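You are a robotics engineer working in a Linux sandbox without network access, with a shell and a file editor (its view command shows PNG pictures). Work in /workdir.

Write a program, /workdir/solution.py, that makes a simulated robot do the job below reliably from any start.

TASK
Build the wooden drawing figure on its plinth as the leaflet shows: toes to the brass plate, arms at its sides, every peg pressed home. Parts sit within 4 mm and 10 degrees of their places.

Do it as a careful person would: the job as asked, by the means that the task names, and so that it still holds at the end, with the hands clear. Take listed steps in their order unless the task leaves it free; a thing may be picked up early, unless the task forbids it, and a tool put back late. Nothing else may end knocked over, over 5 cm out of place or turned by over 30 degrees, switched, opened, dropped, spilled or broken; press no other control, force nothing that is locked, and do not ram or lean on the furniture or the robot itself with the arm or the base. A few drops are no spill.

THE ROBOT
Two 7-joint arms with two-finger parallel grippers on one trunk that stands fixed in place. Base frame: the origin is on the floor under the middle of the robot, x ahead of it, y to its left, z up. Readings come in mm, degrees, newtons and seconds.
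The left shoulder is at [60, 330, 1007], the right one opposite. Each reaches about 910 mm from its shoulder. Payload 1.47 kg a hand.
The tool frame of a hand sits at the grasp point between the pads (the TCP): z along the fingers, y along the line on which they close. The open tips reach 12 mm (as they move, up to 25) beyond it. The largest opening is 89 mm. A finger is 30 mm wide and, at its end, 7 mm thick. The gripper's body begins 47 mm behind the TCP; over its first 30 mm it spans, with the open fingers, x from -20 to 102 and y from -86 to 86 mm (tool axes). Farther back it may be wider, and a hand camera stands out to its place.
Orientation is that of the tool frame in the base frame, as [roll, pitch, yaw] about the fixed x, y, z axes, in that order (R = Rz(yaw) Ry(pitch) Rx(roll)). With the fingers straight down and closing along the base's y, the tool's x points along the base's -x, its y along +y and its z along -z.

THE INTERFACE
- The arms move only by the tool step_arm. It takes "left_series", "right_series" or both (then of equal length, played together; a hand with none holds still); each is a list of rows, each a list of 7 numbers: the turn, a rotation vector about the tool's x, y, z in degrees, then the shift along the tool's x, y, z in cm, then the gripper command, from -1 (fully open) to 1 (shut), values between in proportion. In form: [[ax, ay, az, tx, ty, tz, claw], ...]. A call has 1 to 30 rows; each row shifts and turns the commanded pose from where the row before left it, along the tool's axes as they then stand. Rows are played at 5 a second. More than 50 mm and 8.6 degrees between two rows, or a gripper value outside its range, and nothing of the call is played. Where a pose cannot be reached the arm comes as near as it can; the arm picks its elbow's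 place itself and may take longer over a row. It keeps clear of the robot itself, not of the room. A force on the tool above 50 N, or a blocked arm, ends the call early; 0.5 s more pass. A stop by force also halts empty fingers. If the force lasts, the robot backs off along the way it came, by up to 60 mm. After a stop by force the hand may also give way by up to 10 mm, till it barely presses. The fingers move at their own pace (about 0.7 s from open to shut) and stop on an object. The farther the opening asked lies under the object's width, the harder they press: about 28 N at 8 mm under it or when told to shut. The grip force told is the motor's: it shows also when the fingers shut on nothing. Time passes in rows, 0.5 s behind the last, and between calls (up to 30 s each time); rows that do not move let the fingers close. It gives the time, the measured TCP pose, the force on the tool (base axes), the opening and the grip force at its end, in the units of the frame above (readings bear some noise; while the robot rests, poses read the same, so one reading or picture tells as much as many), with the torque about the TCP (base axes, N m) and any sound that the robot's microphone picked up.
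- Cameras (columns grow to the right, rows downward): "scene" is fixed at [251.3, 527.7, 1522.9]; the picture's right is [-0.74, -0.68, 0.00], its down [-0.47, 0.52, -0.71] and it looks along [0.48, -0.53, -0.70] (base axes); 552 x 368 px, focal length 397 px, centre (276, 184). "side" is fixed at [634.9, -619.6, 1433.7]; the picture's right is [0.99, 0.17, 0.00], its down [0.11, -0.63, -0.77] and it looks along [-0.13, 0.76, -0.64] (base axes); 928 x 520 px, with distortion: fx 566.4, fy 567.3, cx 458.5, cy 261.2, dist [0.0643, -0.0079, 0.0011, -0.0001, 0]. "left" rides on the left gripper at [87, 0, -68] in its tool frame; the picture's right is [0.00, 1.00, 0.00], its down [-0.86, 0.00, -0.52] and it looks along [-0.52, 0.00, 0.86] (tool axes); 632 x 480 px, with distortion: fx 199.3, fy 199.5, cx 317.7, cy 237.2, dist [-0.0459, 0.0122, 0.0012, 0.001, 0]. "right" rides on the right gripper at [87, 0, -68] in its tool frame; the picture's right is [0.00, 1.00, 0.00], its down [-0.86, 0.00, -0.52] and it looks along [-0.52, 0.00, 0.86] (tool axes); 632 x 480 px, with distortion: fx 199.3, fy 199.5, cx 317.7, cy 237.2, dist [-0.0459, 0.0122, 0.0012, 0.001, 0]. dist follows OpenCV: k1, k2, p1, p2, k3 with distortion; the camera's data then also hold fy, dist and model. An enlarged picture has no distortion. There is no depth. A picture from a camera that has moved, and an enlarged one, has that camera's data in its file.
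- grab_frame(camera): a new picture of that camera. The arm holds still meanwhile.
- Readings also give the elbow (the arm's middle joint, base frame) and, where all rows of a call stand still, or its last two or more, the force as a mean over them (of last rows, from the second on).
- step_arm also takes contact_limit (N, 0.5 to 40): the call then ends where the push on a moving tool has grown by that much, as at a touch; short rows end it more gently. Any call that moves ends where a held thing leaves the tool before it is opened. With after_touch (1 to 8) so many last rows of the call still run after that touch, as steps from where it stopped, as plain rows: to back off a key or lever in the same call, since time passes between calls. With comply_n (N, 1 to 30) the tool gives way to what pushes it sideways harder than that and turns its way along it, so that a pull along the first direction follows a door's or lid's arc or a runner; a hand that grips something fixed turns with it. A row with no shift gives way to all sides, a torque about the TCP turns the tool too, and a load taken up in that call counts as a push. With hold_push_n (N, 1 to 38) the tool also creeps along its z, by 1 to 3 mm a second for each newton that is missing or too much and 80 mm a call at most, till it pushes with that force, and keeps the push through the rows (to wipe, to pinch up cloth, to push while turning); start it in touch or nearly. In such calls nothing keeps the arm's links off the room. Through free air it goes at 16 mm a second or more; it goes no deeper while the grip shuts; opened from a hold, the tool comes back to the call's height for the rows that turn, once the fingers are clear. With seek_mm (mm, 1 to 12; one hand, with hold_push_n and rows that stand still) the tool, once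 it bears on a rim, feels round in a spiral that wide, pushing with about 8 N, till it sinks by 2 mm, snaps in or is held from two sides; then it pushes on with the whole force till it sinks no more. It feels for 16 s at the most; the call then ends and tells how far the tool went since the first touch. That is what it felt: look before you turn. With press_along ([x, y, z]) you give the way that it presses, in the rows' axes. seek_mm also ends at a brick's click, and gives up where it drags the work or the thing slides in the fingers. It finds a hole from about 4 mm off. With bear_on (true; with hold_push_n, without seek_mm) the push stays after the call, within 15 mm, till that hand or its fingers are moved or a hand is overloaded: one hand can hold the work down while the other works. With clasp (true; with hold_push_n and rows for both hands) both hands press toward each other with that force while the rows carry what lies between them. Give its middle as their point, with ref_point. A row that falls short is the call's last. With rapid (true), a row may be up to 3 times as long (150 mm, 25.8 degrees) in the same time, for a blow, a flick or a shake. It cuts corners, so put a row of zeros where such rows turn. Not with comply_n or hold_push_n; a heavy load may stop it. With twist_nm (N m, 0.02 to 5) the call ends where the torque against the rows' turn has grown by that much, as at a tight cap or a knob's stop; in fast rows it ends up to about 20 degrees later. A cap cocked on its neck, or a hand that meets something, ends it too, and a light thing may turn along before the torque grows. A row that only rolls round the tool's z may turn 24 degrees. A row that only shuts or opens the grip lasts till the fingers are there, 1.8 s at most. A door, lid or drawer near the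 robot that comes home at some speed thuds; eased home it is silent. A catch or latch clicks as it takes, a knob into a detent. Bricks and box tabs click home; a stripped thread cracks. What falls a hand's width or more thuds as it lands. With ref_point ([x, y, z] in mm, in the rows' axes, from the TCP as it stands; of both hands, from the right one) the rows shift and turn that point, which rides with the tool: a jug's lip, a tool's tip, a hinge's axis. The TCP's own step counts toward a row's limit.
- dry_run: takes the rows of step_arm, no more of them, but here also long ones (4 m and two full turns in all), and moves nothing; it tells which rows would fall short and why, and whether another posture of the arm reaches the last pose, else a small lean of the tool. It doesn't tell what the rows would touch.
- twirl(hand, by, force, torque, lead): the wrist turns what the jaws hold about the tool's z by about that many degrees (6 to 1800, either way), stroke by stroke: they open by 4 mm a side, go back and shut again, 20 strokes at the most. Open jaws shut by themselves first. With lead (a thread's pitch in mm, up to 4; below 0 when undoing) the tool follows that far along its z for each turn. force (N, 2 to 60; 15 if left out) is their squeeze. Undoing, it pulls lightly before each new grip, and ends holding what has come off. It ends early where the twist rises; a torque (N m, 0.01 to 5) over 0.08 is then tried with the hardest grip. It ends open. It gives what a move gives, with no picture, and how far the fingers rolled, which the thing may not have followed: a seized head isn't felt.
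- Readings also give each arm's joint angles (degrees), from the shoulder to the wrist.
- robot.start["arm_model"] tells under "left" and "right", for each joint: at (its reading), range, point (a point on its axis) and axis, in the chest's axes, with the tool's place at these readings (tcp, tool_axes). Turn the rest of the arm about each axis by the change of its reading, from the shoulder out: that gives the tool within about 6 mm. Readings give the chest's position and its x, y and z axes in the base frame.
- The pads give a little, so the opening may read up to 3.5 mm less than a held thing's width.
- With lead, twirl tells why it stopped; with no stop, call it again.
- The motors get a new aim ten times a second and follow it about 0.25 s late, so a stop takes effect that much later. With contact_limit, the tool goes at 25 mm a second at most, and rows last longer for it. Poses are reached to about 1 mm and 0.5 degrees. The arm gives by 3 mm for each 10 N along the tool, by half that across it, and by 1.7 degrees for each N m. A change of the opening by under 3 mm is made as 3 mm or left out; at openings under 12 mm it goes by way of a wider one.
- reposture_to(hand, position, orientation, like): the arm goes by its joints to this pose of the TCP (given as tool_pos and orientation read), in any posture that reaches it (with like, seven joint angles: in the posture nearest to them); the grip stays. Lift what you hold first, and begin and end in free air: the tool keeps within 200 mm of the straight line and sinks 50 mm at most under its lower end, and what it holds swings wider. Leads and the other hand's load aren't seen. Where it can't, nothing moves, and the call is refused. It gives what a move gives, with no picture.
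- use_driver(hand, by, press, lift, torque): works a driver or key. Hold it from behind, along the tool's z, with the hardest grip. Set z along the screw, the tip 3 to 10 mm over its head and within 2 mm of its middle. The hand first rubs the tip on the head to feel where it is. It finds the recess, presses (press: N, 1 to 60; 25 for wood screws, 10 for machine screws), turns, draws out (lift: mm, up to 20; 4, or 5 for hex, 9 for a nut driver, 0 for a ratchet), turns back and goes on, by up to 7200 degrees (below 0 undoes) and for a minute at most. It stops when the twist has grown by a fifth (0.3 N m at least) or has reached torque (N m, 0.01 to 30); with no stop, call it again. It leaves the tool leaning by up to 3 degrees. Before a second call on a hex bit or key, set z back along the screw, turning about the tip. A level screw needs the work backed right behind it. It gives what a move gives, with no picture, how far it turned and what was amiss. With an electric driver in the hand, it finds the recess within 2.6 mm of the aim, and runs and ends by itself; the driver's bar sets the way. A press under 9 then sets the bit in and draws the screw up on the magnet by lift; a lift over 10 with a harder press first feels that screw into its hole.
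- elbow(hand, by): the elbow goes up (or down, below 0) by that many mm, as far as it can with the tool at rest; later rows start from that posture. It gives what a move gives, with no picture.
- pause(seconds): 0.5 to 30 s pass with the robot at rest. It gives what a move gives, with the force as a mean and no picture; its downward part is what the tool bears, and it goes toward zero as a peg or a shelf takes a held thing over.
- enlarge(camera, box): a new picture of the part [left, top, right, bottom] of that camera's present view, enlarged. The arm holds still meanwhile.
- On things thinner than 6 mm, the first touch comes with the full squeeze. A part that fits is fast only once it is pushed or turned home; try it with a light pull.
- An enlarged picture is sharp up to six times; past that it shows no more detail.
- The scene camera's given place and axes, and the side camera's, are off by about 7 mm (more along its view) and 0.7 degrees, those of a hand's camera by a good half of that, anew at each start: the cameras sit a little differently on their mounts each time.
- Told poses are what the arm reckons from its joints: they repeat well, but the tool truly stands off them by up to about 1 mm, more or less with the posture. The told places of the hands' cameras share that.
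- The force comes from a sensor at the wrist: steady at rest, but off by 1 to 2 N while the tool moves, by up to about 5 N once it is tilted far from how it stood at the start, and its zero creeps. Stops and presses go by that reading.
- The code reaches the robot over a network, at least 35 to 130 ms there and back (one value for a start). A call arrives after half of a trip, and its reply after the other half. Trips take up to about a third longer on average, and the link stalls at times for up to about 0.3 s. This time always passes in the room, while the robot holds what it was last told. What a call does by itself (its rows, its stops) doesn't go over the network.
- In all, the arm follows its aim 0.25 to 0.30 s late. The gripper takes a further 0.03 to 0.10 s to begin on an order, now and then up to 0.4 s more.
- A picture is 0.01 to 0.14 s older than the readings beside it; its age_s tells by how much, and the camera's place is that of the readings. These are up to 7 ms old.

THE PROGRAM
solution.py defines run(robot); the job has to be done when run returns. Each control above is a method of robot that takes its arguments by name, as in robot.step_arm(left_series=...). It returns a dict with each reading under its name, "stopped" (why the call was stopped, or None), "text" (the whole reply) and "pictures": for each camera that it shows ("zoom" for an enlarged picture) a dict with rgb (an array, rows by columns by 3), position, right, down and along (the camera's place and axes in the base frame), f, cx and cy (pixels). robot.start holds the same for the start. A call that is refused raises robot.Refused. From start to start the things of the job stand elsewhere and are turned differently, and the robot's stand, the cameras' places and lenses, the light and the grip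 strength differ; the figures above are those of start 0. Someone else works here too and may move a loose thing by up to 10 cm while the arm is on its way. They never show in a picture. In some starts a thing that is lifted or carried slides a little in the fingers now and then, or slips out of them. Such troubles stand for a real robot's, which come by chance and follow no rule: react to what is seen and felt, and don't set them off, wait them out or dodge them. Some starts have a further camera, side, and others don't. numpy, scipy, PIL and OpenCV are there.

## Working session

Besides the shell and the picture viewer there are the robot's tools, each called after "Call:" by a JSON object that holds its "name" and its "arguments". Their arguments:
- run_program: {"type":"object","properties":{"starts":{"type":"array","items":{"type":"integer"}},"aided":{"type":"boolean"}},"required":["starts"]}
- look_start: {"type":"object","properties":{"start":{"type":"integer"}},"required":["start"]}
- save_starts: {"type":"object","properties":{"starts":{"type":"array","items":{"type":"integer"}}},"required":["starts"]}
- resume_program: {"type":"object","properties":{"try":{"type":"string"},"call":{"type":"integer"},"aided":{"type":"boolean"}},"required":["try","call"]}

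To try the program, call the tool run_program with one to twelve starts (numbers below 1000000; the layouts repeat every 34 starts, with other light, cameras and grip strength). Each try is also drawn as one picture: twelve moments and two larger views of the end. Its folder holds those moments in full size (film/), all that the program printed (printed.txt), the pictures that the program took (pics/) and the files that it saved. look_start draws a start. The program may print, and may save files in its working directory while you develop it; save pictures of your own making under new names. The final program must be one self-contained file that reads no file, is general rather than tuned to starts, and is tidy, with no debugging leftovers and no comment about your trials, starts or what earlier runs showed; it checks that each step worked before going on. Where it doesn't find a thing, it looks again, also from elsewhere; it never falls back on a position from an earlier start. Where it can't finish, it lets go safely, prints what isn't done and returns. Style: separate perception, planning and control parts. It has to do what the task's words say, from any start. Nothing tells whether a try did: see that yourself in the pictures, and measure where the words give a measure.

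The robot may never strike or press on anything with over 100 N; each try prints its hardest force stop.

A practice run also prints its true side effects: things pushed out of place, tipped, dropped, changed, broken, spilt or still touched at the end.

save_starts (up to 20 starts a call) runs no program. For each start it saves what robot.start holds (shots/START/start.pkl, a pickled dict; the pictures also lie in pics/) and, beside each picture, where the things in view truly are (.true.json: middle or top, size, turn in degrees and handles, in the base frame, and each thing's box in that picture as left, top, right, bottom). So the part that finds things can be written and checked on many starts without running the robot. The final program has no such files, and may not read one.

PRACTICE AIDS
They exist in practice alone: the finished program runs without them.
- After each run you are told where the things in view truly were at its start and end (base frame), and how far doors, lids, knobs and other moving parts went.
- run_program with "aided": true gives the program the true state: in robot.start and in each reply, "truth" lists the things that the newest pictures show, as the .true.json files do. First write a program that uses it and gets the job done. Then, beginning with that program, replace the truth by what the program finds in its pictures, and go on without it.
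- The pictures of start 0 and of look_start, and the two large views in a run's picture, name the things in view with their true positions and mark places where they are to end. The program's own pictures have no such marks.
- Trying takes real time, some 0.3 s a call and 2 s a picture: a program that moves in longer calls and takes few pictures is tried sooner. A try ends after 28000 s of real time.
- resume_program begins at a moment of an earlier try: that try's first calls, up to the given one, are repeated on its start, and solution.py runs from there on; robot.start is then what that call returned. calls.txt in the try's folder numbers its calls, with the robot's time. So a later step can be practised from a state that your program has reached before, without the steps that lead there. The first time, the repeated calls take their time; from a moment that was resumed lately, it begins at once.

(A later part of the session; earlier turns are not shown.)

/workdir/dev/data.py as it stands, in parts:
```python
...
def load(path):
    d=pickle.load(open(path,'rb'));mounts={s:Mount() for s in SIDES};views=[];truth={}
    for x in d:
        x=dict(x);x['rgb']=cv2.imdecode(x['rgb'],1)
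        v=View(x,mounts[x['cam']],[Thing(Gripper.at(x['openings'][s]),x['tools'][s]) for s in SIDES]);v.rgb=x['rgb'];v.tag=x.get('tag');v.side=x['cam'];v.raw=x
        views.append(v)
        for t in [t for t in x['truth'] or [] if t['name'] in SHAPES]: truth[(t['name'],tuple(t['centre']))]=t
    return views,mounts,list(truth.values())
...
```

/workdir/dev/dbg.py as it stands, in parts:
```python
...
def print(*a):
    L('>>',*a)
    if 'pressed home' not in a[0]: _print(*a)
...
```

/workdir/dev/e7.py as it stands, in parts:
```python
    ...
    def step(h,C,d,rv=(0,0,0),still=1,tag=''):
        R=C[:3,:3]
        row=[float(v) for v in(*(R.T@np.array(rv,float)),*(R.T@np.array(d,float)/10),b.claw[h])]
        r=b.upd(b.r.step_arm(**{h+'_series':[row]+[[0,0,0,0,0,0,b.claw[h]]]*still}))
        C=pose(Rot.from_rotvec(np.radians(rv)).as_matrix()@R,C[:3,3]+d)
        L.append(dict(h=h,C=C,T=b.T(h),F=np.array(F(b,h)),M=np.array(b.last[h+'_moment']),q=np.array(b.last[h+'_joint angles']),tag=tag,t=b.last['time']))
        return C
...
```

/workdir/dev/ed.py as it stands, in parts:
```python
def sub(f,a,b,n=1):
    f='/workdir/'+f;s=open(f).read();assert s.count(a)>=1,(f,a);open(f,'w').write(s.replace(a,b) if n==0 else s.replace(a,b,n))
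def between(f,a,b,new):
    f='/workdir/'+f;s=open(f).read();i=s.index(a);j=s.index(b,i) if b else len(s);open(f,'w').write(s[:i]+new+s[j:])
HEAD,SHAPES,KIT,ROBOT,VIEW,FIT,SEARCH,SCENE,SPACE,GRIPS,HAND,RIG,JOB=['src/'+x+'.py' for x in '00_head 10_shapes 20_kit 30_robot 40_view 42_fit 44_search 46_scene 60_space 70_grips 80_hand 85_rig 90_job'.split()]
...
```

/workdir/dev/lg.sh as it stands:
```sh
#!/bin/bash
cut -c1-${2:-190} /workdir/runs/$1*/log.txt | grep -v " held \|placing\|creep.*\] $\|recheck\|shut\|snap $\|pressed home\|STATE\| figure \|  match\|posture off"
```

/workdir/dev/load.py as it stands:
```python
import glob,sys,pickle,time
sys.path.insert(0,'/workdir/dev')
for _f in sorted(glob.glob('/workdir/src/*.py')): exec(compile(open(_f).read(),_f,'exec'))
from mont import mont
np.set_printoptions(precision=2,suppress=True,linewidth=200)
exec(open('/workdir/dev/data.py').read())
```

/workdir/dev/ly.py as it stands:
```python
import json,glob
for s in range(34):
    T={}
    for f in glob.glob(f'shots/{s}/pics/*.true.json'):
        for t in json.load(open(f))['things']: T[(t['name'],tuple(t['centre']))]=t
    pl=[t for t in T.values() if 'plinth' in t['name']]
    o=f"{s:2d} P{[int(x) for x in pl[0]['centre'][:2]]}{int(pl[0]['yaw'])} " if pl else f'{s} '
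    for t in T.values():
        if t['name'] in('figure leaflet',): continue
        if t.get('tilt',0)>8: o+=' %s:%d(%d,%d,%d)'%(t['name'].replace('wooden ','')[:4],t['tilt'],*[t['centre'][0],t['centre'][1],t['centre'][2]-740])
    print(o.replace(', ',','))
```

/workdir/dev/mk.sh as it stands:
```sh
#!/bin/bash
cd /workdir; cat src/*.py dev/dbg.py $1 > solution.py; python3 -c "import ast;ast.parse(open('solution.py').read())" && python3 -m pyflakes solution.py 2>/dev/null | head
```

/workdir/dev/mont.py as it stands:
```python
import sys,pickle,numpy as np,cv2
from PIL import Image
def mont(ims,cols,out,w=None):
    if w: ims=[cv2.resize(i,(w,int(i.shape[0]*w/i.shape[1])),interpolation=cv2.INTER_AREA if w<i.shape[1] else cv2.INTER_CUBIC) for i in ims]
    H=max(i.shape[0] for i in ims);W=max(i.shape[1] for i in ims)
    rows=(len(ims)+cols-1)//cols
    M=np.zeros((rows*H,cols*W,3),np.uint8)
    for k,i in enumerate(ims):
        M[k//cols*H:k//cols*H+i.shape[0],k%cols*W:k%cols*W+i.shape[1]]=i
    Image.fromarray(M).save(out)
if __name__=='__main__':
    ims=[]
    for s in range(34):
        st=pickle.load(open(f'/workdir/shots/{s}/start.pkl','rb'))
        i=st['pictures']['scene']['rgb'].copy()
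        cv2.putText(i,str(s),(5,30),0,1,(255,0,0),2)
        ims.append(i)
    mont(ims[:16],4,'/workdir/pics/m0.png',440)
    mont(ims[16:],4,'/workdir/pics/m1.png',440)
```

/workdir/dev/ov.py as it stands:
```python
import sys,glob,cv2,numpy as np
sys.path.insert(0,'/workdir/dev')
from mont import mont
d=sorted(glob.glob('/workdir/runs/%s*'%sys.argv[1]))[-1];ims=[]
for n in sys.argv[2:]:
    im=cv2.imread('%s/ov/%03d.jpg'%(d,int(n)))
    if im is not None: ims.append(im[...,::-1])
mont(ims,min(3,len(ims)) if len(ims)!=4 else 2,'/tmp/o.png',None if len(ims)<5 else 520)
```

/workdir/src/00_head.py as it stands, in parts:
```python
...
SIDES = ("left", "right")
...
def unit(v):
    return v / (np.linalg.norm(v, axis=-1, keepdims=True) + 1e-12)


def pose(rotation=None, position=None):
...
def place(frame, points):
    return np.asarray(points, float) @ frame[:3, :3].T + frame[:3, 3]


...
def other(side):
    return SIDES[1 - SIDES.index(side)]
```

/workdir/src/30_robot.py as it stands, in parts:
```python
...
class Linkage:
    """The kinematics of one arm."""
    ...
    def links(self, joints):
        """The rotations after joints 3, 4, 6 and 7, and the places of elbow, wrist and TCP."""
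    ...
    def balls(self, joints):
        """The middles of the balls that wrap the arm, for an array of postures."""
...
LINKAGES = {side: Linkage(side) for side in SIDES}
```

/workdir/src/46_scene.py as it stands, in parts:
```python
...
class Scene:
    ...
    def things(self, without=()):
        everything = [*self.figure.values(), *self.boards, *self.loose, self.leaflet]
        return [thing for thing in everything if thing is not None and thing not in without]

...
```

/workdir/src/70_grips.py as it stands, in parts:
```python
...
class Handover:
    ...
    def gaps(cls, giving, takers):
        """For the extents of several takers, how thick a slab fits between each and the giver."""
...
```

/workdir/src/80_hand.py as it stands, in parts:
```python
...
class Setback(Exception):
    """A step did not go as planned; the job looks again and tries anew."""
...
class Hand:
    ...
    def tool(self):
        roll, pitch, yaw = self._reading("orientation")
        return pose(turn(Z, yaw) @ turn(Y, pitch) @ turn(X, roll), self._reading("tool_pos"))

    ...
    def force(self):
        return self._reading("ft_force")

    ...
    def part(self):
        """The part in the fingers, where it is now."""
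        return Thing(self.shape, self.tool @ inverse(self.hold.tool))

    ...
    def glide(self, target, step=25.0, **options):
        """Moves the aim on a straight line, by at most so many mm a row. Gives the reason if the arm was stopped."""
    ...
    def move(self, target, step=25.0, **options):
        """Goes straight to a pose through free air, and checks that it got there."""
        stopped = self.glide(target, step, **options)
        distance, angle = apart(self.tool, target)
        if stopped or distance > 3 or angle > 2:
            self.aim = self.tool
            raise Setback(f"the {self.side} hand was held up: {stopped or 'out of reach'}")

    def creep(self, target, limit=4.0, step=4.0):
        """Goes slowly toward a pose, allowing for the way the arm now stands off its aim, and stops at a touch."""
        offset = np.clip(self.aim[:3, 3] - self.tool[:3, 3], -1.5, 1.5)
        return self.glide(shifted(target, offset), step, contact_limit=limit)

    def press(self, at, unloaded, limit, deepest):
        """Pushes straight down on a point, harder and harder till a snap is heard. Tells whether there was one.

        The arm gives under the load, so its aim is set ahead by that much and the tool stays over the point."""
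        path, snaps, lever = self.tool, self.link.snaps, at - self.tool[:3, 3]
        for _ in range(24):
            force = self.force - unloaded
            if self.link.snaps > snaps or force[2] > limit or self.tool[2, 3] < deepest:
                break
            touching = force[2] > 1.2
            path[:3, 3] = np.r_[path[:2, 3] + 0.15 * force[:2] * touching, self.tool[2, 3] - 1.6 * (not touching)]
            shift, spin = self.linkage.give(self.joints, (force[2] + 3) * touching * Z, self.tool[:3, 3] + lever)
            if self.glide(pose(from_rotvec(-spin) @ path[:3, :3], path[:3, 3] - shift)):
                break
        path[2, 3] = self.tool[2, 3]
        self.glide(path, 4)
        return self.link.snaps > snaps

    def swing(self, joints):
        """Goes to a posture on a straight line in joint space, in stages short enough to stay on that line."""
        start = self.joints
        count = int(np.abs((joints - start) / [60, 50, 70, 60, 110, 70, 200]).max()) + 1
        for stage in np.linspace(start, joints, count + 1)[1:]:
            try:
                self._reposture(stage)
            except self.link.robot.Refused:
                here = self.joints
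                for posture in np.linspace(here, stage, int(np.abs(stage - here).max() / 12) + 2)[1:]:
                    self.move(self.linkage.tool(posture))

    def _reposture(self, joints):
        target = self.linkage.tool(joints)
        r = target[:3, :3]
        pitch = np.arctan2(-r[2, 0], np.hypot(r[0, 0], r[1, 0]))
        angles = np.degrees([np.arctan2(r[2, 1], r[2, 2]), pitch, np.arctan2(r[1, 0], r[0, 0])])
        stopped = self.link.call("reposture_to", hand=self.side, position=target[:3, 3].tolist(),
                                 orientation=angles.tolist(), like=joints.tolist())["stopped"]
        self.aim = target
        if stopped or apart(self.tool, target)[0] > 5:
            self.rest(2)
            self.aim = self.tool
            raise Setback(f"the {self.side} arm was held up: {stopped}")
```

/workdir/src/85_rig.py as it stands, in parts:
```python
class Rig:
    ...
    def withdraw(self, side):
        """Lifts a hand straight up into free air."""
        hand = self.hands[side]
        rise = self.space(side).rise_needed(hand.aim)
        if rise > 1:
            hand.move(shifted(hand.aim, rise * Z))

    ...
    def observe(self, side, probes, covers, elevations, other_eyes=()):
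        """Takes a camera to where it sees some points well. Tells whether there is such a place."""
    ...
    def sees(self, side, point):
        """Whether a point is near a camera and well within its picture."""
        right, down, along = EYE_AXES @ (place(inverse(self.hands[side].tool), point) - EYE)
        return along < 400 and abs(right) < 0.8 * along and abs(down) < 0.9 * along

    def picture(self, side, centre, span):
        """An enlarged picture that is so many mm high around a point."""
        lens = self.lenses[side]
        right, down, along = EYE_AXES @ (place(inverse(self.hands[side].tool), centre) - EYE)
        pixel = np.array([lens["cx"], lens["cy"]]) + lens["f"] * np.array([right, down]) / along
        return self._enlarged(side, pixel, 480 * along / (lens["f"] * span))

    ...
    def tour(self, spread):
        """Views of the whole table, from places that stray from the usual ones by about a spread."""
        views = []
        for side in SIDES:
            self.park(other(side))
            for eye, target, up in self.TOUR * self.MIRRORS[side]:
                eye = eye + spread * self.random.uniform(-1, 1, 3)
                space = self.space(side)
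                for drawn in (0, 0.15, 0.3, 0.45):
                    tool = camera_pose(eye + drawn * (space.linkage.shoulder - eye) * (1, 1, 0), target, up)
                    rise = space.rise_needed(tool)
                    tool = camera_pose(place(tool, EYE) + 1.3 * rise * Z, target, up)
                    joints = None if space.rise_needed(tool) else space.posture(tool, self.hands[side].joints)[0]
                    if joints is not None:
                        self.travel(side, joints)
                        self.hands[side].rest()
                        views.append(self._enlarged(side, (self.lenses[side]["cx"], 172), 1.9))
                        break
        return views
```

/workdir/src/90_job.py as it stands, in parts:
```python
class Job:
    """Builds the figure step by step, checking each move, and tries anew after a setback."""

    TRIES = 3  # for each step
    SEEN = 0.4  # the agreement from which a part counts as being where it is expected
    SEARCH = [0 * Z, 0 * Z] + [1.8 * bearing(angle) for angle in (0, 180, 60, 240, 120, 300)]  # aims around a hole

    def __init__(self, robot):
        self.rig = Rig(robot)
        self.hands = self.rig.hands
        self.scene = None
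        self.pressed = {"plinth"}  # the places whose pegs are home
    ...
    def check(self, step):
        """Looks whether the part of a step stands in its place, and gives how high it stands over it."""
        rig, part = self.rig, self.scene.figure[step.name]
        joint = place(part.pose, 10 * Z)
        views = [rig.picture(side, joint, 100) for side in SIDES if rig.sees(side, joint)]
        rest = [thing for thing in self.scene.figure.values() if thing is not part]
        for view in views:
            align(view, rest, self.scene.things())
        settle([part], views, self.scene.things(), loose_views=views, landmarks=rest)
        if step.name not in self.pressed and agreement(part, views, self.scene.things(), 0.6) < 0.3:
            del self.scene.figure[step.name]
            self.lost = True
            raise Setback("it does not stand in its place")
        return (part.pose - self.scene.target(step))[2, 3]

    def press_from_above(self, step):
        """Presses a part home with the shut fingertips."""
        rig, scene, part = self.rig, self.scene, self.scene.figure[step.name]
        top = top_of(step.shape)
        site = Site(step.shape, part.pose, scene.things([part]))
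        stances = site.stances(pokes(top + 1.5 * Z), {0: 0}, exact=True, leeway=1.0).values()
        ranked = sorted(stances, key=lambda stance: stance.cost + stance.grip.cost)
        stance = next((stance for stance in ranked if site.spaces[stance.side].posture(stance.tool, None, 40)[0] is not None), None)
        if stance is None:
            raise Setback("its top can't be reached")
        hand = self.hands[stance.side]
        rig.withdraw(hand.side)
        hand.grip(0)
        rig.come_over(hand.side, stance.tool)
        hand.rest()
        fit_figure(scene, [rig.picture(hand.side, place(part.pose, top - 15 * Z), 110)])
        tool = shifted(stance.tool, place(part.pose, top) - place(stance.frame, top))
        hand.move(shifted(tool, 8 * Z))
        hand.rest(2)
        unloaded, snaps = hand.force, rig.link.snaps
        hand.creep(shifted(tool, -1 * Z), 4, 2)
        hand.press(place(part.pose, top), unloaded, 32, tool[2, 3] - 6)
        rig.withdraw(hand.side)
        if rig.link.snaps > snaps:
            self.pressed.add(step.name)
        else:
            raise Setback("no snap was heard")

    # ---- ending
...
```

```bash
cd /workdir; dev/lg.sh 030 | grep -v "^  \|^$" | tail -6; cat > dev/r1.py <<'E'
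exec(open('/workdir/dev/load.py').read())
import re,glob
np.set_printoptions(precision=0,suppress=True,linewidth=200)
for f in sorted(glob.glob('/workdir/runs/*/log.txt')):
    for l in open(f):
        if 'REFUSED reposture' in l:
            side='left' if 'moved left' in l or ' left [' in l else 'right'
            A=[np.array(x.split(),float) for x in re.findall(r'\[([^\]]*)\]',l)]
            if len(A)<3: print(l);continue
            b,a,o=A[0],A[1 if side=='left' else 2],A[2 if side=='left' else 1]
            K=LINKAGES[side];J=np.linspace(a,b,30);P=K.links(J)[6];d=unit(P[-1]-P[0]);dev=np.linalg.norm(np.cross(P-P[0],d),axis=1).max()
            g=gaps(K.balls(J),Linkage.RADII,LINKAGES[other(side)].balls(o),Linkage.RADII).min()
            print(f.split('/')[3],l[:4],side,a,b,P[0],P[-1],'sink %.0f dev %.0f gap %.0f'%(min(P[0,2],P[-1,2])-P[:,2].min(),dev,g),l.split('reposture_to')[1][:30])
E
python3 dev/r1.py
```

```text
 524 pull 0.0 [0.  0.4 1. ]
 525 pull 0.7 [0.2 0.2 0. ]
 526 pull 1.8 [0.3 0.2 0. ]
 527 >> Traceback (most recent call last):
RuntimeError: end of test
 527 real 143 cpu 19
025_start14  356 left [-24.  12.  55. 162. -99.  99.  24.] [ -31.   46.   82.  168. -136.   96.   42.] [418. 394. 900.] [354.  87. 817.] sink 13 dev 50 gap 32  it found no way there; nothin
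025_start14  599 left [ 18.   0.  -4. 144.  28.  -8.  65.] [ 61.  20. -18. 120.  62.  -6. 132.] [587. 251. 930.] [576. -31. 920.] sink 0 dev 23 gap 260  it found no way there; nothin
026_start14  136 left [ 30.   4.  11. 121. 120. -30. -95.] [  20.   32.   11.  106.   70.   28. -108.] [533. 127. 981.] [594. -42. 843.] sink 0 dev 57 gap 288  it found no way there; nothin
028_start14  141 left [  31.    8.    3.  100.  143.  -37. -127.] [  20.   32.   11.  106.   71.   27. -108.] [ 571.  132. 1050.] [593. -43. 842.] sink 0 dev 92 gap 53  it found no way there; nothin
028_start14  156 left [-41.  -4.  44. 139.  -1.  -1.   5.] [-38.  34.  43. 141.  26. -37. -37.] [619. 301. 992.] [605. 348. 803.] sink 0 dev 21 gap 240  it found no way there; nothin
028_start14  572 left [ 48.  21.   6. 103. -60.  46. -84.] [ 19.  13.   8.  89.  42.  53. 111.] [ 527. -116.  959.] [ 600.  -44. 1137.] sink 0 dev 41 gap 195  it found no way there; nothin
```

```bash
cd /workdir; python3 - <<'E'
exec(open('/workdir/dev/ed.py').read())
between(HAND,"    def swing(self, joints):","    def _reposture",'''    def swing(self, joints):
        """Goes to a posture on a straight line in joint space, in stages short enough to stay on that line."""
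        start = self.joints
        count = int(np.abs((joints - start) / [60, 50, 70, 60, 110, 70, 170]).max()) + 1
        for stage in np.linspace(start, joints, count + 1)[1:]:
            self._stage(stage)

    def _stage(self, joints, halvings=3):
        """A stage that the robot refuses is halved, and the last short bit is gone by the tool's pose."""
        try:
            self._reposture(joints)
        except self.link.robot.Refused:
            if not halvings:
                return self.move(self.linkage.tool(joints))
            for posture in ((self.joints + joints) / 2, joints):
                self._stage(posture, halvings - 1)

''')
sub(JOB,'''unloaded, 32, tool[2, 3] - 6)
        rig.withdraw(hand.side)
        if rig.link.snaps > snaps:
            self.pressed.add(step.name)
        else:
            raise Setback("no snap was heard")
''','''unloaded, 34, tool[2, 3] - 6)
        rig.withdraw(hand.side)
        if rig.link.snaps == snaps and (not borne or self.check(step) > 2.5):
            raise Setback("it did not go home")
        self.pressed.add(step.name)
''')
sub(JOB,"        hand.press(place(part.pose, top), unloaded, 34","        borne = hand.press(place(part.pose, top), unloaded, 34")
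sub(JOB,'''"""Presses a part home with the shut fingertips."""''','''"""Presses a part home with the shut fingertips. One that does not snap has to bear the full force and sit flush."""''')
sub(HAND,"till a snap is heard. Tells whether there was one.","till a snap is heard. Tells whether it came to the limit.")
sub(HAND,'''        path[2, 3] = self.tool[2, 3]
        self.glide(path, 4)
        return self.link.snaps > snaps''','''        path[2, 3] = self.tool[2, 3]
        self.glide(path, 4)
        return force[2] > limit''')
sub(JOB,'''        views = [rig.picture(side, joint, 100) for side in SIDES if rig.sees(side, joint)]
''','''        for side in SIDES:
            if not any(rig.sees(camera, joint) for camera in SIDES):
                rig.observe(side, joint + 15 * np.array([X, -X, Y, -Y]), self.scene.things(), (12, 25, 40))
        views = [rig.picture(side, joint, 100) for side in SIDES if rig.sees(side, joint)]
''')
sub(JOB,"TRIES = 3 ","TRIES = 6 ")
E
cat dev/ed.py; dev/mk.sh; python3 dev/ly.py
```

```text
def sub(f,a,b,n=1):
    f='/workdir/'+f;s=open(f).read();assert s.count(a)>=1,(f,a);open(f,'w').write(s.replace(a,b) if n==0 else s.replace(a,b,n))
def between(f,a,b,new):
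    f='/workdir/'+f;s=open(f).read();i=s.index(a);j=s.index(b,i) if b else len(s);open(f,'w').write(s[:i]+new+s[j:])
HEAD,SHAPES,KIT,ROBOT,VIEW,FIT,SEARCH,SCENE,SPACE,GRIPS,HAND,RIG,JOB=['src/'+x+'.py' for x in '00_head 10_shapes 20_kit 30_robot 40_view 42_fit 44_search 46_scene 60_space 70_grips 80_hand 85_rig 90_job'.split()]
DBG='dev/dbg.py'
 0 P[665,15]-86  shin:85(518,261,9) foot:94(553,82,9) thig:85(679,283,12) wais:53(601,-33,11)
 1 P[621,-47]27  shin:85(539,251,9) shin:85(600,230,9) thig:85(692,242,12) wais:54(544,-89,11) ches:109(701,-332,25)
 2 P[589,-20]-103  foot:94(480,89,9) shin:85(611,289,9) thig:85(525,281,12) ches:82(692,-300,14)
 3 P[603,95]86  shin:85(510,358,9) foot:94(697,381,9) shin:85(520,194,9)
 4 P[595,-59]-102  foot:94(458,213,9) shin:85(459,70,9) thig:85(620,239,12) wais:111(453,-202,15) ches:82(657,-366,14)
 5 P[647,89]-95  foot:94(554,167,9) shin:85(514,341,9) foot:124(599,376,10) wais:111(523,9,15) ches:82(646,-159,31) neck:97(522,-76,7)
 6 P[692,76]-92  foot:94(577,193,9) shin:85(565,350,9) shin:85(731,386,9) thig:85(615,386,12) ches:81(696,-214,16)
 7 P[610,45]-86  foot:94(516,124,9) thig:85(573,328,12)
 8 P[710,-125]-88  foot:94(674,200,9) shin:85(588,-31,9) thig:85(631,193,12)
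 9 P[674,-11]16  shin:85(764,274,9) shin:85(562,284,9) thig:85(691,296,12) wais:180(532,-139,14) ches:46(669,-298,25) neck:97(570,-291,7)
10 P[646,-21]-122  shin:85(515,262,9) shin:85(531,82,9) ches:82(650,-307,16)
11 P[713,33]-87  foot:94(657,341,9) shin:85(706,356,9) foot:94(532,308,9) shin:85(609,130,9) wais:54(574,-46,11) ches:108(637,-253,24) neck:97(552,-100,7)
12 P[693,40]-159  foot:94(634,346,9) foot:94(604,206,9) shin:85(634,136,9) thig:85(594,294,12) ches:82(802,-264,15) neck:92(615,-166,7)
13 P[650,-65]152  foot:94(646,245,9) shin:85(579,226,9) foot:94(712,235,9) ches:82(676,-305,31) neck:92(618,-351,7)
14 P[609,-38]-165 
15 P[679,13]1  foot:94(563,238,9) thig:85(558,108,12) ches:82(728,-305,14)
16 P[695,46]-2  foot:94(570,204,9) thig:85(556,310,12) ches:82(699,-234,31)
17 P[638,59]102  foot:94(554,218,9) shin:85(684,341,9) ches:82(708,-281,14) neck:92(553,-199,7)
18 P[542,-13]-122  foot:94(551,300,9) shin:85(463,214,9) foot:94(474,107,9) shin:85(430,138,9) neck:92(469,-177,7)
19 P[713,-86]-93  shin:85(580,230,9) shin:85(661,246,9) thig:85(615,23,12) wais:112(551,-144,15) ches:114(711,-348,26) neck:92(562,-219,7)
20 P[663,-69]-100  foot:94(749,242,9) thig:85(768,159,12) thig:85(667,239,12) ches:116(693,-345,26)
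21 P[635,66]-174  foot:94(691,375,9) ches:82(634,-174,31)
22 P[656,-81]-87  foot:94(612,241,9) shin:85(531,35,9) foot:94(502,116,9) ches:82(653,-358,14)
23 P[704,-13]-88  foot:124(576,276,10) shin:85(591,80,9) thig:85(733,285,12) wais:180(534,-106,14) ches:82(682,-311,14)
24 P[551,86]-11  foot:94(518,412,9) shin:85(645,381,9) wais:107(461,-100,14) ches:82(620,-227,14) neck:92(533,-17,7)
25 P[609,-108]-152  foot:94(662,176,9) thig:85(728,114,12) thig:85(478,72,12)
26 P[705,-63]-97  shin:85(716,235,9) thig:85(773,153,12) foot:94(567,123,9) wais:53(564,-75,11) ches:98(699,-348,24)
27 P[660,23]-83  foot:94(628,327,9) ches:82(658,-260,14) neck:180(522,-152,11)
28 P[543,47]161  foot:94(597,330,9) thig:45(677,281,27) foot:94(463,171,9) wais:111(481,-95,15) ches:55(621,-251,23)
29 P[605,-6]-88  foot:121(489,80,10) thig:85(560,280,12)
30 P[599,56]-89  thig:85(668,258,12) foot:94(499,340,9) ches:82(616,-254,14) neck:97(468,-134,7)
31 P[707,-84]-87  foot:94(558,86,9) shin:85(662,212,26) foot:121(619,227,10) thig:85(550,152,12) neck:92(561,-261,7)
32 P[617,2]9  shin:85(513,268,9) wais:54(514,-137,11) ches:62(731,-271,21)
33 P[659,34]-86  foot:94(510,306,9) shin:85(517,136,9) wais:73(590,-56,12) ches:111(663,-251,25)
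```

Call:
{"name": "run_program", "arguments": {"starts": [21,3,15,26], "aided": true}}

```text
start 21: the program ran to its end; ended at 1076 s after 690 calls; force stops 0; side effects: none; picture: runs/031_start21/film.png
truly, at the start (base frame, mm): figure plinth middle [635.0, 66.0, 749.0], turned -174.0 degrees; wooden pelvis middle [615.0, -67.0, 770.0], turned -87.0 degrees; wooden arm middle [682.0, -74.0, 840.0], turned 93.0 degrees; wooden arm middle [686.0, -133.0, 840.0], turned -87.0 degrees; wooden foot middle [691.0, 375.0, 749.0], turned -170.0 degrees; wooden shin middle [615.0, 320.0, 785.0], turned -90.0 degrees; wooden thigh middle [670.0, 320.0, 786.0], turned -90.0 degrees; wooden foot middle [556.0, 240.0, 764.0], turned -90.0 degrees; wooden shin middle [670.0, 240.0, 785.0], turned -90.0 degrees; wooden thigh middle [615.0, 240.0, 786.0], turned -90.0 degrees; waist ball middle [557.0, -56.0, 763.0], turned -87.0 degrees; wooden chest piece middle [634.0, -174.0, 771.0], turned -133.0 degrees; wooden neck middle [560.0, -111.0, 760.0], turned -87.0 degrees; wooden head middle [563.0, -165.0, 771.0], turned -87.0 degrees; trunk board middle [618.0, -107.0, 821.0], turned -87.0 degrees; leg board middle [615.0, 280.0, 748.0], turned -90.0 degrees
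truly, at the end (base frame, mm): figure plinth middle [635.0, 66.0, 749.0], turned -174.0 degrees; wooden pelvis middle [635.0, 66.0, 923.0], turned 7.0 degrees; wooden arm middle [681.0, -73.0, 840.0], turned 93.0 degrees; wooden arm middle [685.0, -132.0, 840.0], turned -87.0 degrees; wooden foot middle [618.0, 75.0, 765.0], turned -173.0 degrees; wooden shin middle [651.0, 68.0, 808.0], turned -128.0 degrees; wooden thigh middle [619.0, 64.0, 873.0], turned -53.0 degrees; wooden foot middle [650.0, 79.0, 765.0], turned -175.0 degrees; wooden shin middle [619.0, 64.0, 808.0], turned -24.0 degrees; wooden thigh middle [651.0, 68.0, 873.0], turned -114.0 degrees; waist ball middle [635.0, 66.0, 950.0], turned 51.0 degrees; wooden chest piece middle [635.0, 66.0, 991.0], turned -174.0 degrees; wooden neck middle [635.0, 66.0, 1022.0], turned 163.0 degrees; wooden head middle [562.0, -165.0, 771.0], turned -86.0 degrees; trunk board middle [617.0, -107.0, 821.0], turned -86.0 degrees; leg board middle [615.0, 278.0, 748.0], turned -90.0 degrees
arm: the right arm found no free way
arm: the right arm found no free way
arm: the right arm found no free way
arm: the right arm found no free way
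arm: the right arm found no free way
arm: the right arm found no free way
arm: the right arm found no free way
arm: the right arm found no free way
arm: the right arm found no free way
arm: the right arm found no free way
arm: the right arm found no free way
arm: the right arm found no free way
arm: the right arm found no free way
while parking: the right arm found no free way
Not done: left arm, right arm, head.

start 3: the program ran to its end; ended at 1794 s after 1056 calls; force stops 0; side effects: fig chest on the floor; fig head on the floor; picture: runs/031_start3/film.png
truly, at the start (base frame, mm): figure plinth middle [603.0, 95.0, 749.0], turned 86.0 degrees; wooden pelvis middle [592.0, -55.0, 770.0], turned -74.0 degrees; wooden arm middle [658.0, -46.0, 840.0], turned 106.0 degrees; wooden arm middle [675.0, -103.0, 840.0], turned -74.0 degrees; wooden foot middle [556.0, 320.0, 764.0], turned -90.0 degrees; wooden shin middle [510.0, 358.0, 749.0], turned 166.0 degrees; wooden thigh middle [670.0, 320.0, 786.0], turned -90.0 degrees; wooden foot middle [697.0, 381.0, 749.0], turned 40.0 degrees; wooden shin middle [520.0, 194.0, 749.0], turned -155.0 degrees; wooden thigh middle [615.0, 240.0, 786.0], turned -90.0 degrees; waist ball middle [532.0, -56.0, 763.0], turned -74.0 degrees; wooden chest piece middle [616.0, -136.0, 784.0], turned -74.0 degrees; wooden neck middle [547.0, -109.0, 760.0], turned -74.0 degrees; wooden head middle [563.0, -162.0, 771.0], turned -74.0 degrees; leg board middle [615.0, 280.0, 748.0], turned -90.0 degrees; trunk board middle [603.0, -93.0, 821.0], turned -74.0 degrees
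truly, at the end (base frame, mm): figure plinth middle [602.0, 98.0, 749.0], turned 87.0 degrees; wooden pelvis middle [602.0, 98.0, 923.0], turned -93.0 degrees; wooden arm middle [626.0, -35.0, 840.0], turned 107.0 degrees; wooden arm middle [633.0, -86.0, 842.0], turned -120.0 degrees; wooden foot middle [613.0, 111.0, 765.0], turned 72.0 degrees; wooden shin middle [603.0, 114.0, 808.0], turned -139.0 degrees; wooden thigh middle [601.0, 82.0, 873.0], turned -153.0 degrees; wooden foot middle [612.0, 81.0, 765.0], turned 87.0 degrees; wooden shin middle [601.0, 82.0, 808.0], turned 164.0 degrees; wooden thigh middle [603.0, 114.0, 873.0], turned -108.0 degrees; waist ball middle [602.0, 98.0, 950.0], turned 161.0 degrees; wooden chest piece middle [255.0, 656.0, 14.0], turned 69.0 degrees; wooden neck middle [516.0, -99.0, 760.0], turned -73.0 degrees; wooden head middle [583.0, 1.0, 12.0], turned 64.0 degrees
foot: it does not show in the fingers
foot: it can't be placed from this grip
shin: it was not found
shin: it was not found
shin: it was not found
chest: it is not where it was seen
chest: it was not found
chest: it was not found
chest: it was not found
chest: it was not found
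chest: it was not found
chest: it was not found
Not done: chest, neck, left arm, right arm, head.

start 15: the program ran to its end; ended at 928 s after 535 calls; force stops 0; side effects: none; picture: runs/031_start15/film.png
truly, at the start (base frame, mm): figure plinth middle [679.0, 13.0, 749.0], turned 1.0 degrees; wooden pelvis middle [654.0, -160.0, 770.0], turned -85.0 degrees; wooden arm middle [720.0, -165.0, 840.0], turned 95.0 degrees; wooden arm middle [725.0, -224.0, 840.0], turned -85.0 degrees; wooden foot middle [563.0, 238.0, 749.0], turned -50.0 degrees; wooden shin middle [665.0, 220.0, 785.0], turned -90.0 degrees; wooden thigh middle [720.0, 220.0, 786.0], turned -90.0 degrees; wooden foot middle [606.0, 140.0, 764.0], turned -90.0 degrees; wooden shin middle [720.0, 140.0, 785.0], turned -90.0 degrees; wooden thigh middle [558.0, 108.0, 752.0], turned 161.0 degrees; waist ball middle [595.0, -150.0, 763.0], turned -85.0 degrees; wooden chest piece middle [728.0, -305.0, 754.0], turned 89.0 degrees; wooden neck middle [599.0, -205.0, 760.0], turned -85.0 degrees; wooden head middle [604.0, -260.0, 771.0], turned -85.0 degrees
truly, at the end (base frame, mm): figure plinth middle [678.0, 13.0, 749.0], turned 1.0 degrees; wooden pelvis middle [654.0, -160.0, 770.0], turned -85.0 degrees; wooden arm middle [720.0, -165.0, 840.0], turned 95.0 degrees; wooden arm middle [725.0, -224.0, 840.0], turned -85.0 degrees; wooden foot middle [605.0, 341.0, 749.0], turned 102.0 degrees; wooden shin middle [664.0, 219.0, 785.0], turned -90.0 degrees; wooden thigh middle [719.0, 219.0, 786.0], turned -90.0 degrees; wooden foot middle [695.0, 2.0, 765.0], turned 1.0 degrees; wooden shin middle [720.0, 139.0, 785.0], turned -90.0 degrees; wooden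 thigh middle [558.0, 108.0, 752.0], turned 161.0 degrees; waist ball middle [595.0, -150.0, 763.0], turned -85.0 degrees; wooden chest piece middle [728.0, -305.0, 754.0], turned 89.0 degrees; wooden neck middle [599.0, -205.0, 760.0], turned -85.0 degrees; wooden head middle [604.0, -260.0, 771.0], turned -85.0 degrees
foot: it was not found
foot: the right hand was held up: out of reach
foot: the right hand was held up: out of reach
foot: the right hand was held up: out of reach
foot: the right hand was held up: out of reach
foot: the right hand was held up: out of reach
foot: it was not found
foot: it was not found
foot: it was not found
foot: it was not found
foot: it was not found
Not done: right foot, left shin, right shin, left thigh, right thigh, pelvis, waist ball, chest, neck, left arm, right arm, head.

start 26: the program ran to its end; ended at 1592 s after 1043 calls; force stops 0; side effects: none; picture: runs/031_start26/film.png
truly, at the start (base frame, mm): figure plinth middle [705.0, -63.0, 749.0], turned -97.0 degrees; wooden pelvis middle [650.0, -211.0, 770.0], turned -89.0 degrees; wooden arm middle [716.0, -220.0, 840.0], turned 91.0 degrees; wooden arm middle [717.0, -279.0, 840.0], turned -89.0 degrees; wooden foot middle [606.0, 170.0, 764.0], turned -90.0 degrees; wooden shin middle [716.0, 235.0, 749.0], turned 98.0 degrees; wooden thigh middle [773.0, 153.0, 752.0], turned 3.0 degrees; wooden foot middle [567.0, 123.0, 749.0], turned 150.0 degrees; wooden shin middle [720.0, 90.0, 785.0], turned -90.0 degrees; wooden thigh middle [665.0, 90.0, 786.0], turned -90.0 degrees; waist ball middle [564.0, -75.0, 751.0], turned -6.0 degrees; wooden chest piece middle [699.0, -348.0, 764.0], turned -60.0 degrees; wooden neck middle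 [593.0, -252.0, 760.0], turned -89.0 degrees; wooden head middle [594.0, -307.0, 771.0], turned -89.0 degrees; trunk board middle [651.0, -251.0, 821.0], turned -89.0 degrees; leg board middle [665.0, 130.0, 748.0], turned -90.0 degrees
truly, at the end (base frame, mm): figure plinth middle [705.0, -63.0, 749.0], turned -97.0 degrees; wooden pelvis middle [704.0, -63.0, 923.0], turned 83.0 degrees; wooden arm middle [708.0, -33.0, 956.0], turned 84.0 degrees; wooden arm middle [664.0, -411.0, 747.0], turned -1.0 degrees; wooden foot middle [696.0, -46.0, 765.0], turned -97.0 degrees; wooden shin middle [703.0, -79.0, 808.0], turned -157.0 degrees; wooden thigh middle [703.0, -79.0, 873.0], turned -8.0 degrees; wooden foot middle [692.0, -78.0, 765.0], turned -96.0 degrees; wooden shin middle [707.0, -47.0, 808.0], turned -113.0 degrees; wooden thigh middle [706.0, -47.0, 873.0], turned -97.0 degrees; waist ball middle [704.0, -63.0, 950.0], turned 47.0 degrees; wooden chest piece middle [704.0, -63.0, 991.0], turned 83.0 degrees; wooden neck middle [704.0, -63.0, 1022.0], turned -111.0 degrees; wooden head middle [594.0, -307.0, 771.0], turned -89.0 degrees; leg board middle [665.0, 130.0, 748.0], turned -90.0 degrees; trunk board middle [650.0, -251.0, 821.0], turned -89.0 degrees
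foot: it can't be placed from this grip
shin: it was not found
shin: it was not found
thigh: the fingers met something on their way down
pelvis: it did not go home
pelvis: it did not go home
pelvis: it did not go home
pelvis: it did not go home
chest: it is not where it was seen
arm: the left arm found no free way
arm: the left arm found no free way
arm: the left arm found no free way
arm: the left arm found no free way
arm: the left arm found no free way
arm: the left arm found no free way
arm: the left arm found no free way
arm: the left arm found no free way
arm: the left arm found no free way
arm: the left arm found no free way
arm: the left arm found no free way
arm: the left arm found no free way
while parking: the left arm found no free way
Not done: left arm, head.
```

```bash
cd /workdir; sed -i 's/|posture off"/|posture off\\|^.....press True"/' dev/lg.sh; cat > dev/lg.sh <<'E'
#!/bin/bash
cut -c1-${2:-150} /workdir/runs/$1*/log.txt | grep -v " held \|placing\|creep.*\] $\|recheck\|shut\|snap $\|pressed home\|STATE\| figure \|  match\|posture off\| press .*\* \| check .* dz -\?0" | uniq -f1
E
dev/lg.sh 031_start21; echo; dev/lg.sh 031_start15
```

```text
 130 surveyed cpu 21 missing ['foot'] plinth [635.3  66.5] -173.4 leaflet [811. 247.] -90
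 130 PLAN foot lean 0 [555. 241. 764.] left direct cost 2.62 w 16.10 open 32.10 tilt 15 cpu 1
 169 creep left [ 0.3 -0.5  5. ] F [-0.1 -0.1  0.1] STOP
 172 press False 0.7:0 -1.4:0 -1.3:0 lat 0.8 off [ 0.3 -0.6]
 183 press True 3.4:1 3.4:2 3.2:6 2.7:9 2.6:13 2.5:17 0.7:18 0.1:22 0.0:26 0.6:3 lat 2.1 off [ 0.3 -0.8]
 281 surveyed cpu 14 missing [] plinth [635.2  66.6] -173.4 leaflet [832. 245.] -91
 281 PLAN foot lean 93 [691. 374. 749.] left MOVE cost 13.29 w 39.36 open 55.36 tilt 0 cpu 2
 302 LAY
 402 surveyed cpu 15 missing [] plinth [635.   66.4] -173.4 leaflet [833. 245.] -90
 402 PLAN foot lean 91 [651. 450. 748.] left HANDOVER cost 15.72 w 39.00 open 55.00 tilt 1 cpu 1
 416 HANDOVER [575.   4. 859.] w 16.10 gap 3.01
 435 handed right
 462 creep right [0.3 0.2 6.1] F [-0.2  0.1  0. ] STOP
 465 press False 3.8:3 -1.5:1(1,2) -1.7:0 lat 2.4 off [-0.6 -0.5]
 473 PLAN shin lean 0 [614. 321. 785.] left direct cost 1.48 w 19.60 open 35.60 tilt 15 cpu 5
 537 PLAN shin lean 0 [670. 240. 785.] left direct cost 1.59 w 19.60 open 35.60 tilt 15 cpu 2
 596 PLAN thigh lean 0 [614. 241. 786.] left direct cost 1.41 w 26.20 open 42.20 tilt 30 cpu 4
 664 PLAN thigh lean 0 [669. 321. 786.] left direct cost 1.52 w 26.20 open 42.20 tilt 15 cpu 2
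 732 PLAN pelvis lean 0 [615. -67. 770.] left direct cost 4.37 w 35.20 open 51.20 tilt 30 cpu 1
 796 press True 2.6:0 2.1:2 2.1:6 2.1:10 2.1:15 2.1:18 2.0:21 0.5:23 0.3:1 lat 0.8 off [-0.6  0.3]
 822 press True 4.2:2 4.2:5 4.1:8 4.1:12 4.1:15 4.1:18 4.2:22 4.2:26 4.2:29 4.2:34 4.1:37 4.4:1 lat 1.2 off [0.  0.1]
 823 PLAN waist ball lean 1 [556. -56. 763.] left direct cost 2.53 w 28.10 open 44.10 tilt 1 cpu 1
 879 PLAN chest lean 83 [ 634. -174.  771.] right direct cost 8.13 w 55.20 open 71.20 tilt 11 cpu 1
 942 PLAN neck lean 1 [ 560. -111.  761.] left direct cost 4.33 w 14.80 open 30.80 tilt 1 cpu 1
1010 PLAN arm lean 0 [682. -74. 841.] right direct cost 3.05 w 19.60 open 35.60 tilt 30 cpu 1
1018 >> arm: the right arm found no free way
1018 PLAN arm lean 0 [682. -74. 841.] right direct cost 3.05 w 19.60 open 35.60 tilt 30 cpu 1
1023 >> arm: the right arm found no free way
1023 PLAN arm lean 0 [682. -74. 841.] right direct cost 3.05 w 19.60 open 35.60 tilt 30 cpu 1
1028 >> arm: the right arm found no free way
1028 PLAN arm lean 0 [682. -74. 841.] right direct cost 3.05 w 19.60 open 35.60 tilt 30 cpu 1
1032 >> arm: the right arm found no free way
1032 PLAN arm lean 0 [682. -74. 841.] right direct cost 3.05 w 19.60 open 35.60 tilt 30 cpu 1
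1037 >> arm: the right arm found no free way
1037 PLAN arm lean 0 [682. -74. 841.] right direct cost 3.05 w 19.60 open 35.60 tilt 30 cpu 1
1042 >> arm: the right arm found no free way
1042 PLAN arm lean 0 [682. -74. 841.] right direct cost 3.05 w 19.60 open 35.60 tilt 30 cpu 1
1047 >> arm: the right arm found no free way
1047 PLAN arm lean 0 [682. -74. 841.] right direct cost 3.05 w 19.60 open 35.60 tilt 30 cpu 1
1052 >> arm: the right arm found no free way
1052 PLAN arm lean 0 [682. -74. 841.] right direct cost 3.05 w 19.60 open 35.60 tilt 30 cpu 1
1056 >> arm: the right arm found no free way
1056 PLAN arm lean 0 [682. -74. 841.] right direct cost 3.05 w 19.60 open 35.60 tilt 30 cpu 1
1061 >> arm: the right arm found no free way
1061 PLAN arm lean 0 [682. -74. 841.] right direct cost 3.05 w 19.60 open 35.60 tilt 30 cpu 1
1066 >> arm: the right arm found no free way
1066 PLAN arm lean 0 [682. -74. 841.] right direct cost 3.05 w 19.60 open 35.60 tilt 30 cpu 1
1071 >> arm: the right arm found no free way
1071 PLAN arm lean 0 [682. -74. 841.] right direct cost 3.05 w 19.60 open 35.60 tilt 30 cpu 1
1076 >> arm: the right arm found no free way
1076 >> while parking: the right arm found no free way
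1076 >> Not done: left arm, right arm, head.
1076 real 743 cpu 188

 118 surveyed cpu 22 missing ['thigh', 'foot'] plinth [678.6  12.9] 0.9 leaflet [854. 117.] -87
 118 PLAN foot lean 0 [606. 141. 764.] left direct cost 3.50 w 16.10 open 32.10 tilt 15 cpu 1
 157 creep left [ 0.  -0.2  5.6] F [ 0.4 -0.1 -0.2] STOP
 160 press False 1.3:-0 -0.7:-0 -0.5:-1 lat 0.5 off [ 0.1 -0.2]
 264 surveyed cpu 17 missing ['thigh'] plinth [678.4  13.2] 0.9 leaflet [ 871. -100.] -93
 264 PLAN foot lean 96 [562. 237. 749.] left MOVE cost 13.17 w 39.37 open 55.37 tilt 0 cpu 2
 280 LAY
 402 surveyed cpu 21 missing ['thigh', 'foot'] plinth [678.6  13.2] 1.0 leaflet [866. 326.] -85
 402 >> foot: it was not found
 500 surveyed cpu 17 missing ['thigh', 'foot'] plinth [678.5  13.2] 1.1 leaflet [882. 117.] -87
 500 >> foot: it was not found
 626 surveyed cpu 26 missing ['thigh', 'foot'] plinth [678.5  12.9] 1.0 leaflet [865. 372.] -85
 626 >> foot: it was not found
 714 surveyed cpu 16 missing ['thigh', 'foot'] plinth [678.5  13.1] 1.0 leaflet [853. 119.] -89
 714 >> foot: it was not found
 829 surveyed cpu 22 missing ['thigh', 'foot'] plinth [678.4  13.1] 1.0 leaflet [868. 371.] -86
 829 >> foot: it was not found
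 922 surveyed cpu 15 missing ['thigh', 'foot'] plinth [678.6  13.2] 0.8 leaflet [864. 116.] -94
 922 >> foot: it was not found
 928 >> Not done: right foot, left shin, right shin, left thigh, right thigh, pelvis, waist ball, chest, neck, left arm, right arm, head.
 928 real 588 cpu 172
```

```bash
cd /workdir; grep "match foot\|surveyed\|LAY\|>>\|REFUSED" runs/031_start15/log.txt | cut -c1-120 | head -24; python3 dev/ov.py 031_start15 $(grep "match foot" runs/031_start15/log.txt | awk '$1>280 && $1<300' | head -1 | sed 's/.*\[\([0-9]*\), \([0-9]*\)\]$/\1 \2/')
```

```text
  98   match foot 0.32 [558. 109. 752.] [568. 116. 756.] lean 54 [12, 13]
 108   match foot 0.57 [562. 239. 748.] [562. 236. 748.] lean 96 [14, 15]
 118   match foot 0.59 [562. 239. 749.] [562. 237. 749.] lean 96 [16, 17]
 118 surveyed cpu 22 missing ['thigh', 'foot'] plinth [678.6  12.9] 0.9 leaflet [854. 117.] -87
 170 >> left foot: pressed home
 254   match foot 0.34 [558. 109. 752.] [564. 118. 755.] lean 143 [33, 34]
 264   match foot 0.61 [562. 239. 749.] [562. 237. 749.] lean 96 [35, 36]
 264 surveyed cpu 17 missing ['thigh'] plinth [678.4  13.2] 0.9 leaflet [ 871. -100.] -93
 280 LAY
 299   match foot 0.56 [606. 340. 750.] [604. 340. 748.] lean 93 [38, 39]
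 379   match foot 0.35 [558. 109. 752.] [560. 118. 749.] lean 11 [48, 49]
 389   match foot 0.54 [605. 342. 748.] [604. 339. 748.] lean 93 [50, 51]
 402   match foot 0.37 [806. -49. 753.] [807. -47. 755.] lean 46 [52, 53]
 402 surveyed cpu 21 missing ['thigh', 'foot'] plinth [678.6  13.2] 1.0 leaflet [866. 326.] -85
 402 >> foot: it was not found
 407 >> foot: the right hand was held up: out of reach
 409 >> foot: the right hand was held up: out of reach
 410 >> foot: the right hand was held up: out of reach
 412 >> foot: the right hand was held up: out of reach
 414 >> foot: the right hand was held up: out of reach
 490   match foot 0.36 [558. 109. 752.] [560. 118. 749.] lean 12 [62, 63]
 500   match foot 0.47 [605. 342. 748.] [605. 341. 749.] lean 92 [64, 65]
 500 surveyed cpu 17 missing ['thigh', 'foot'] plinth [678.5  13.2] 1.1 leaflet [882. 117.] -87
 500 >> foot: it was not found
```

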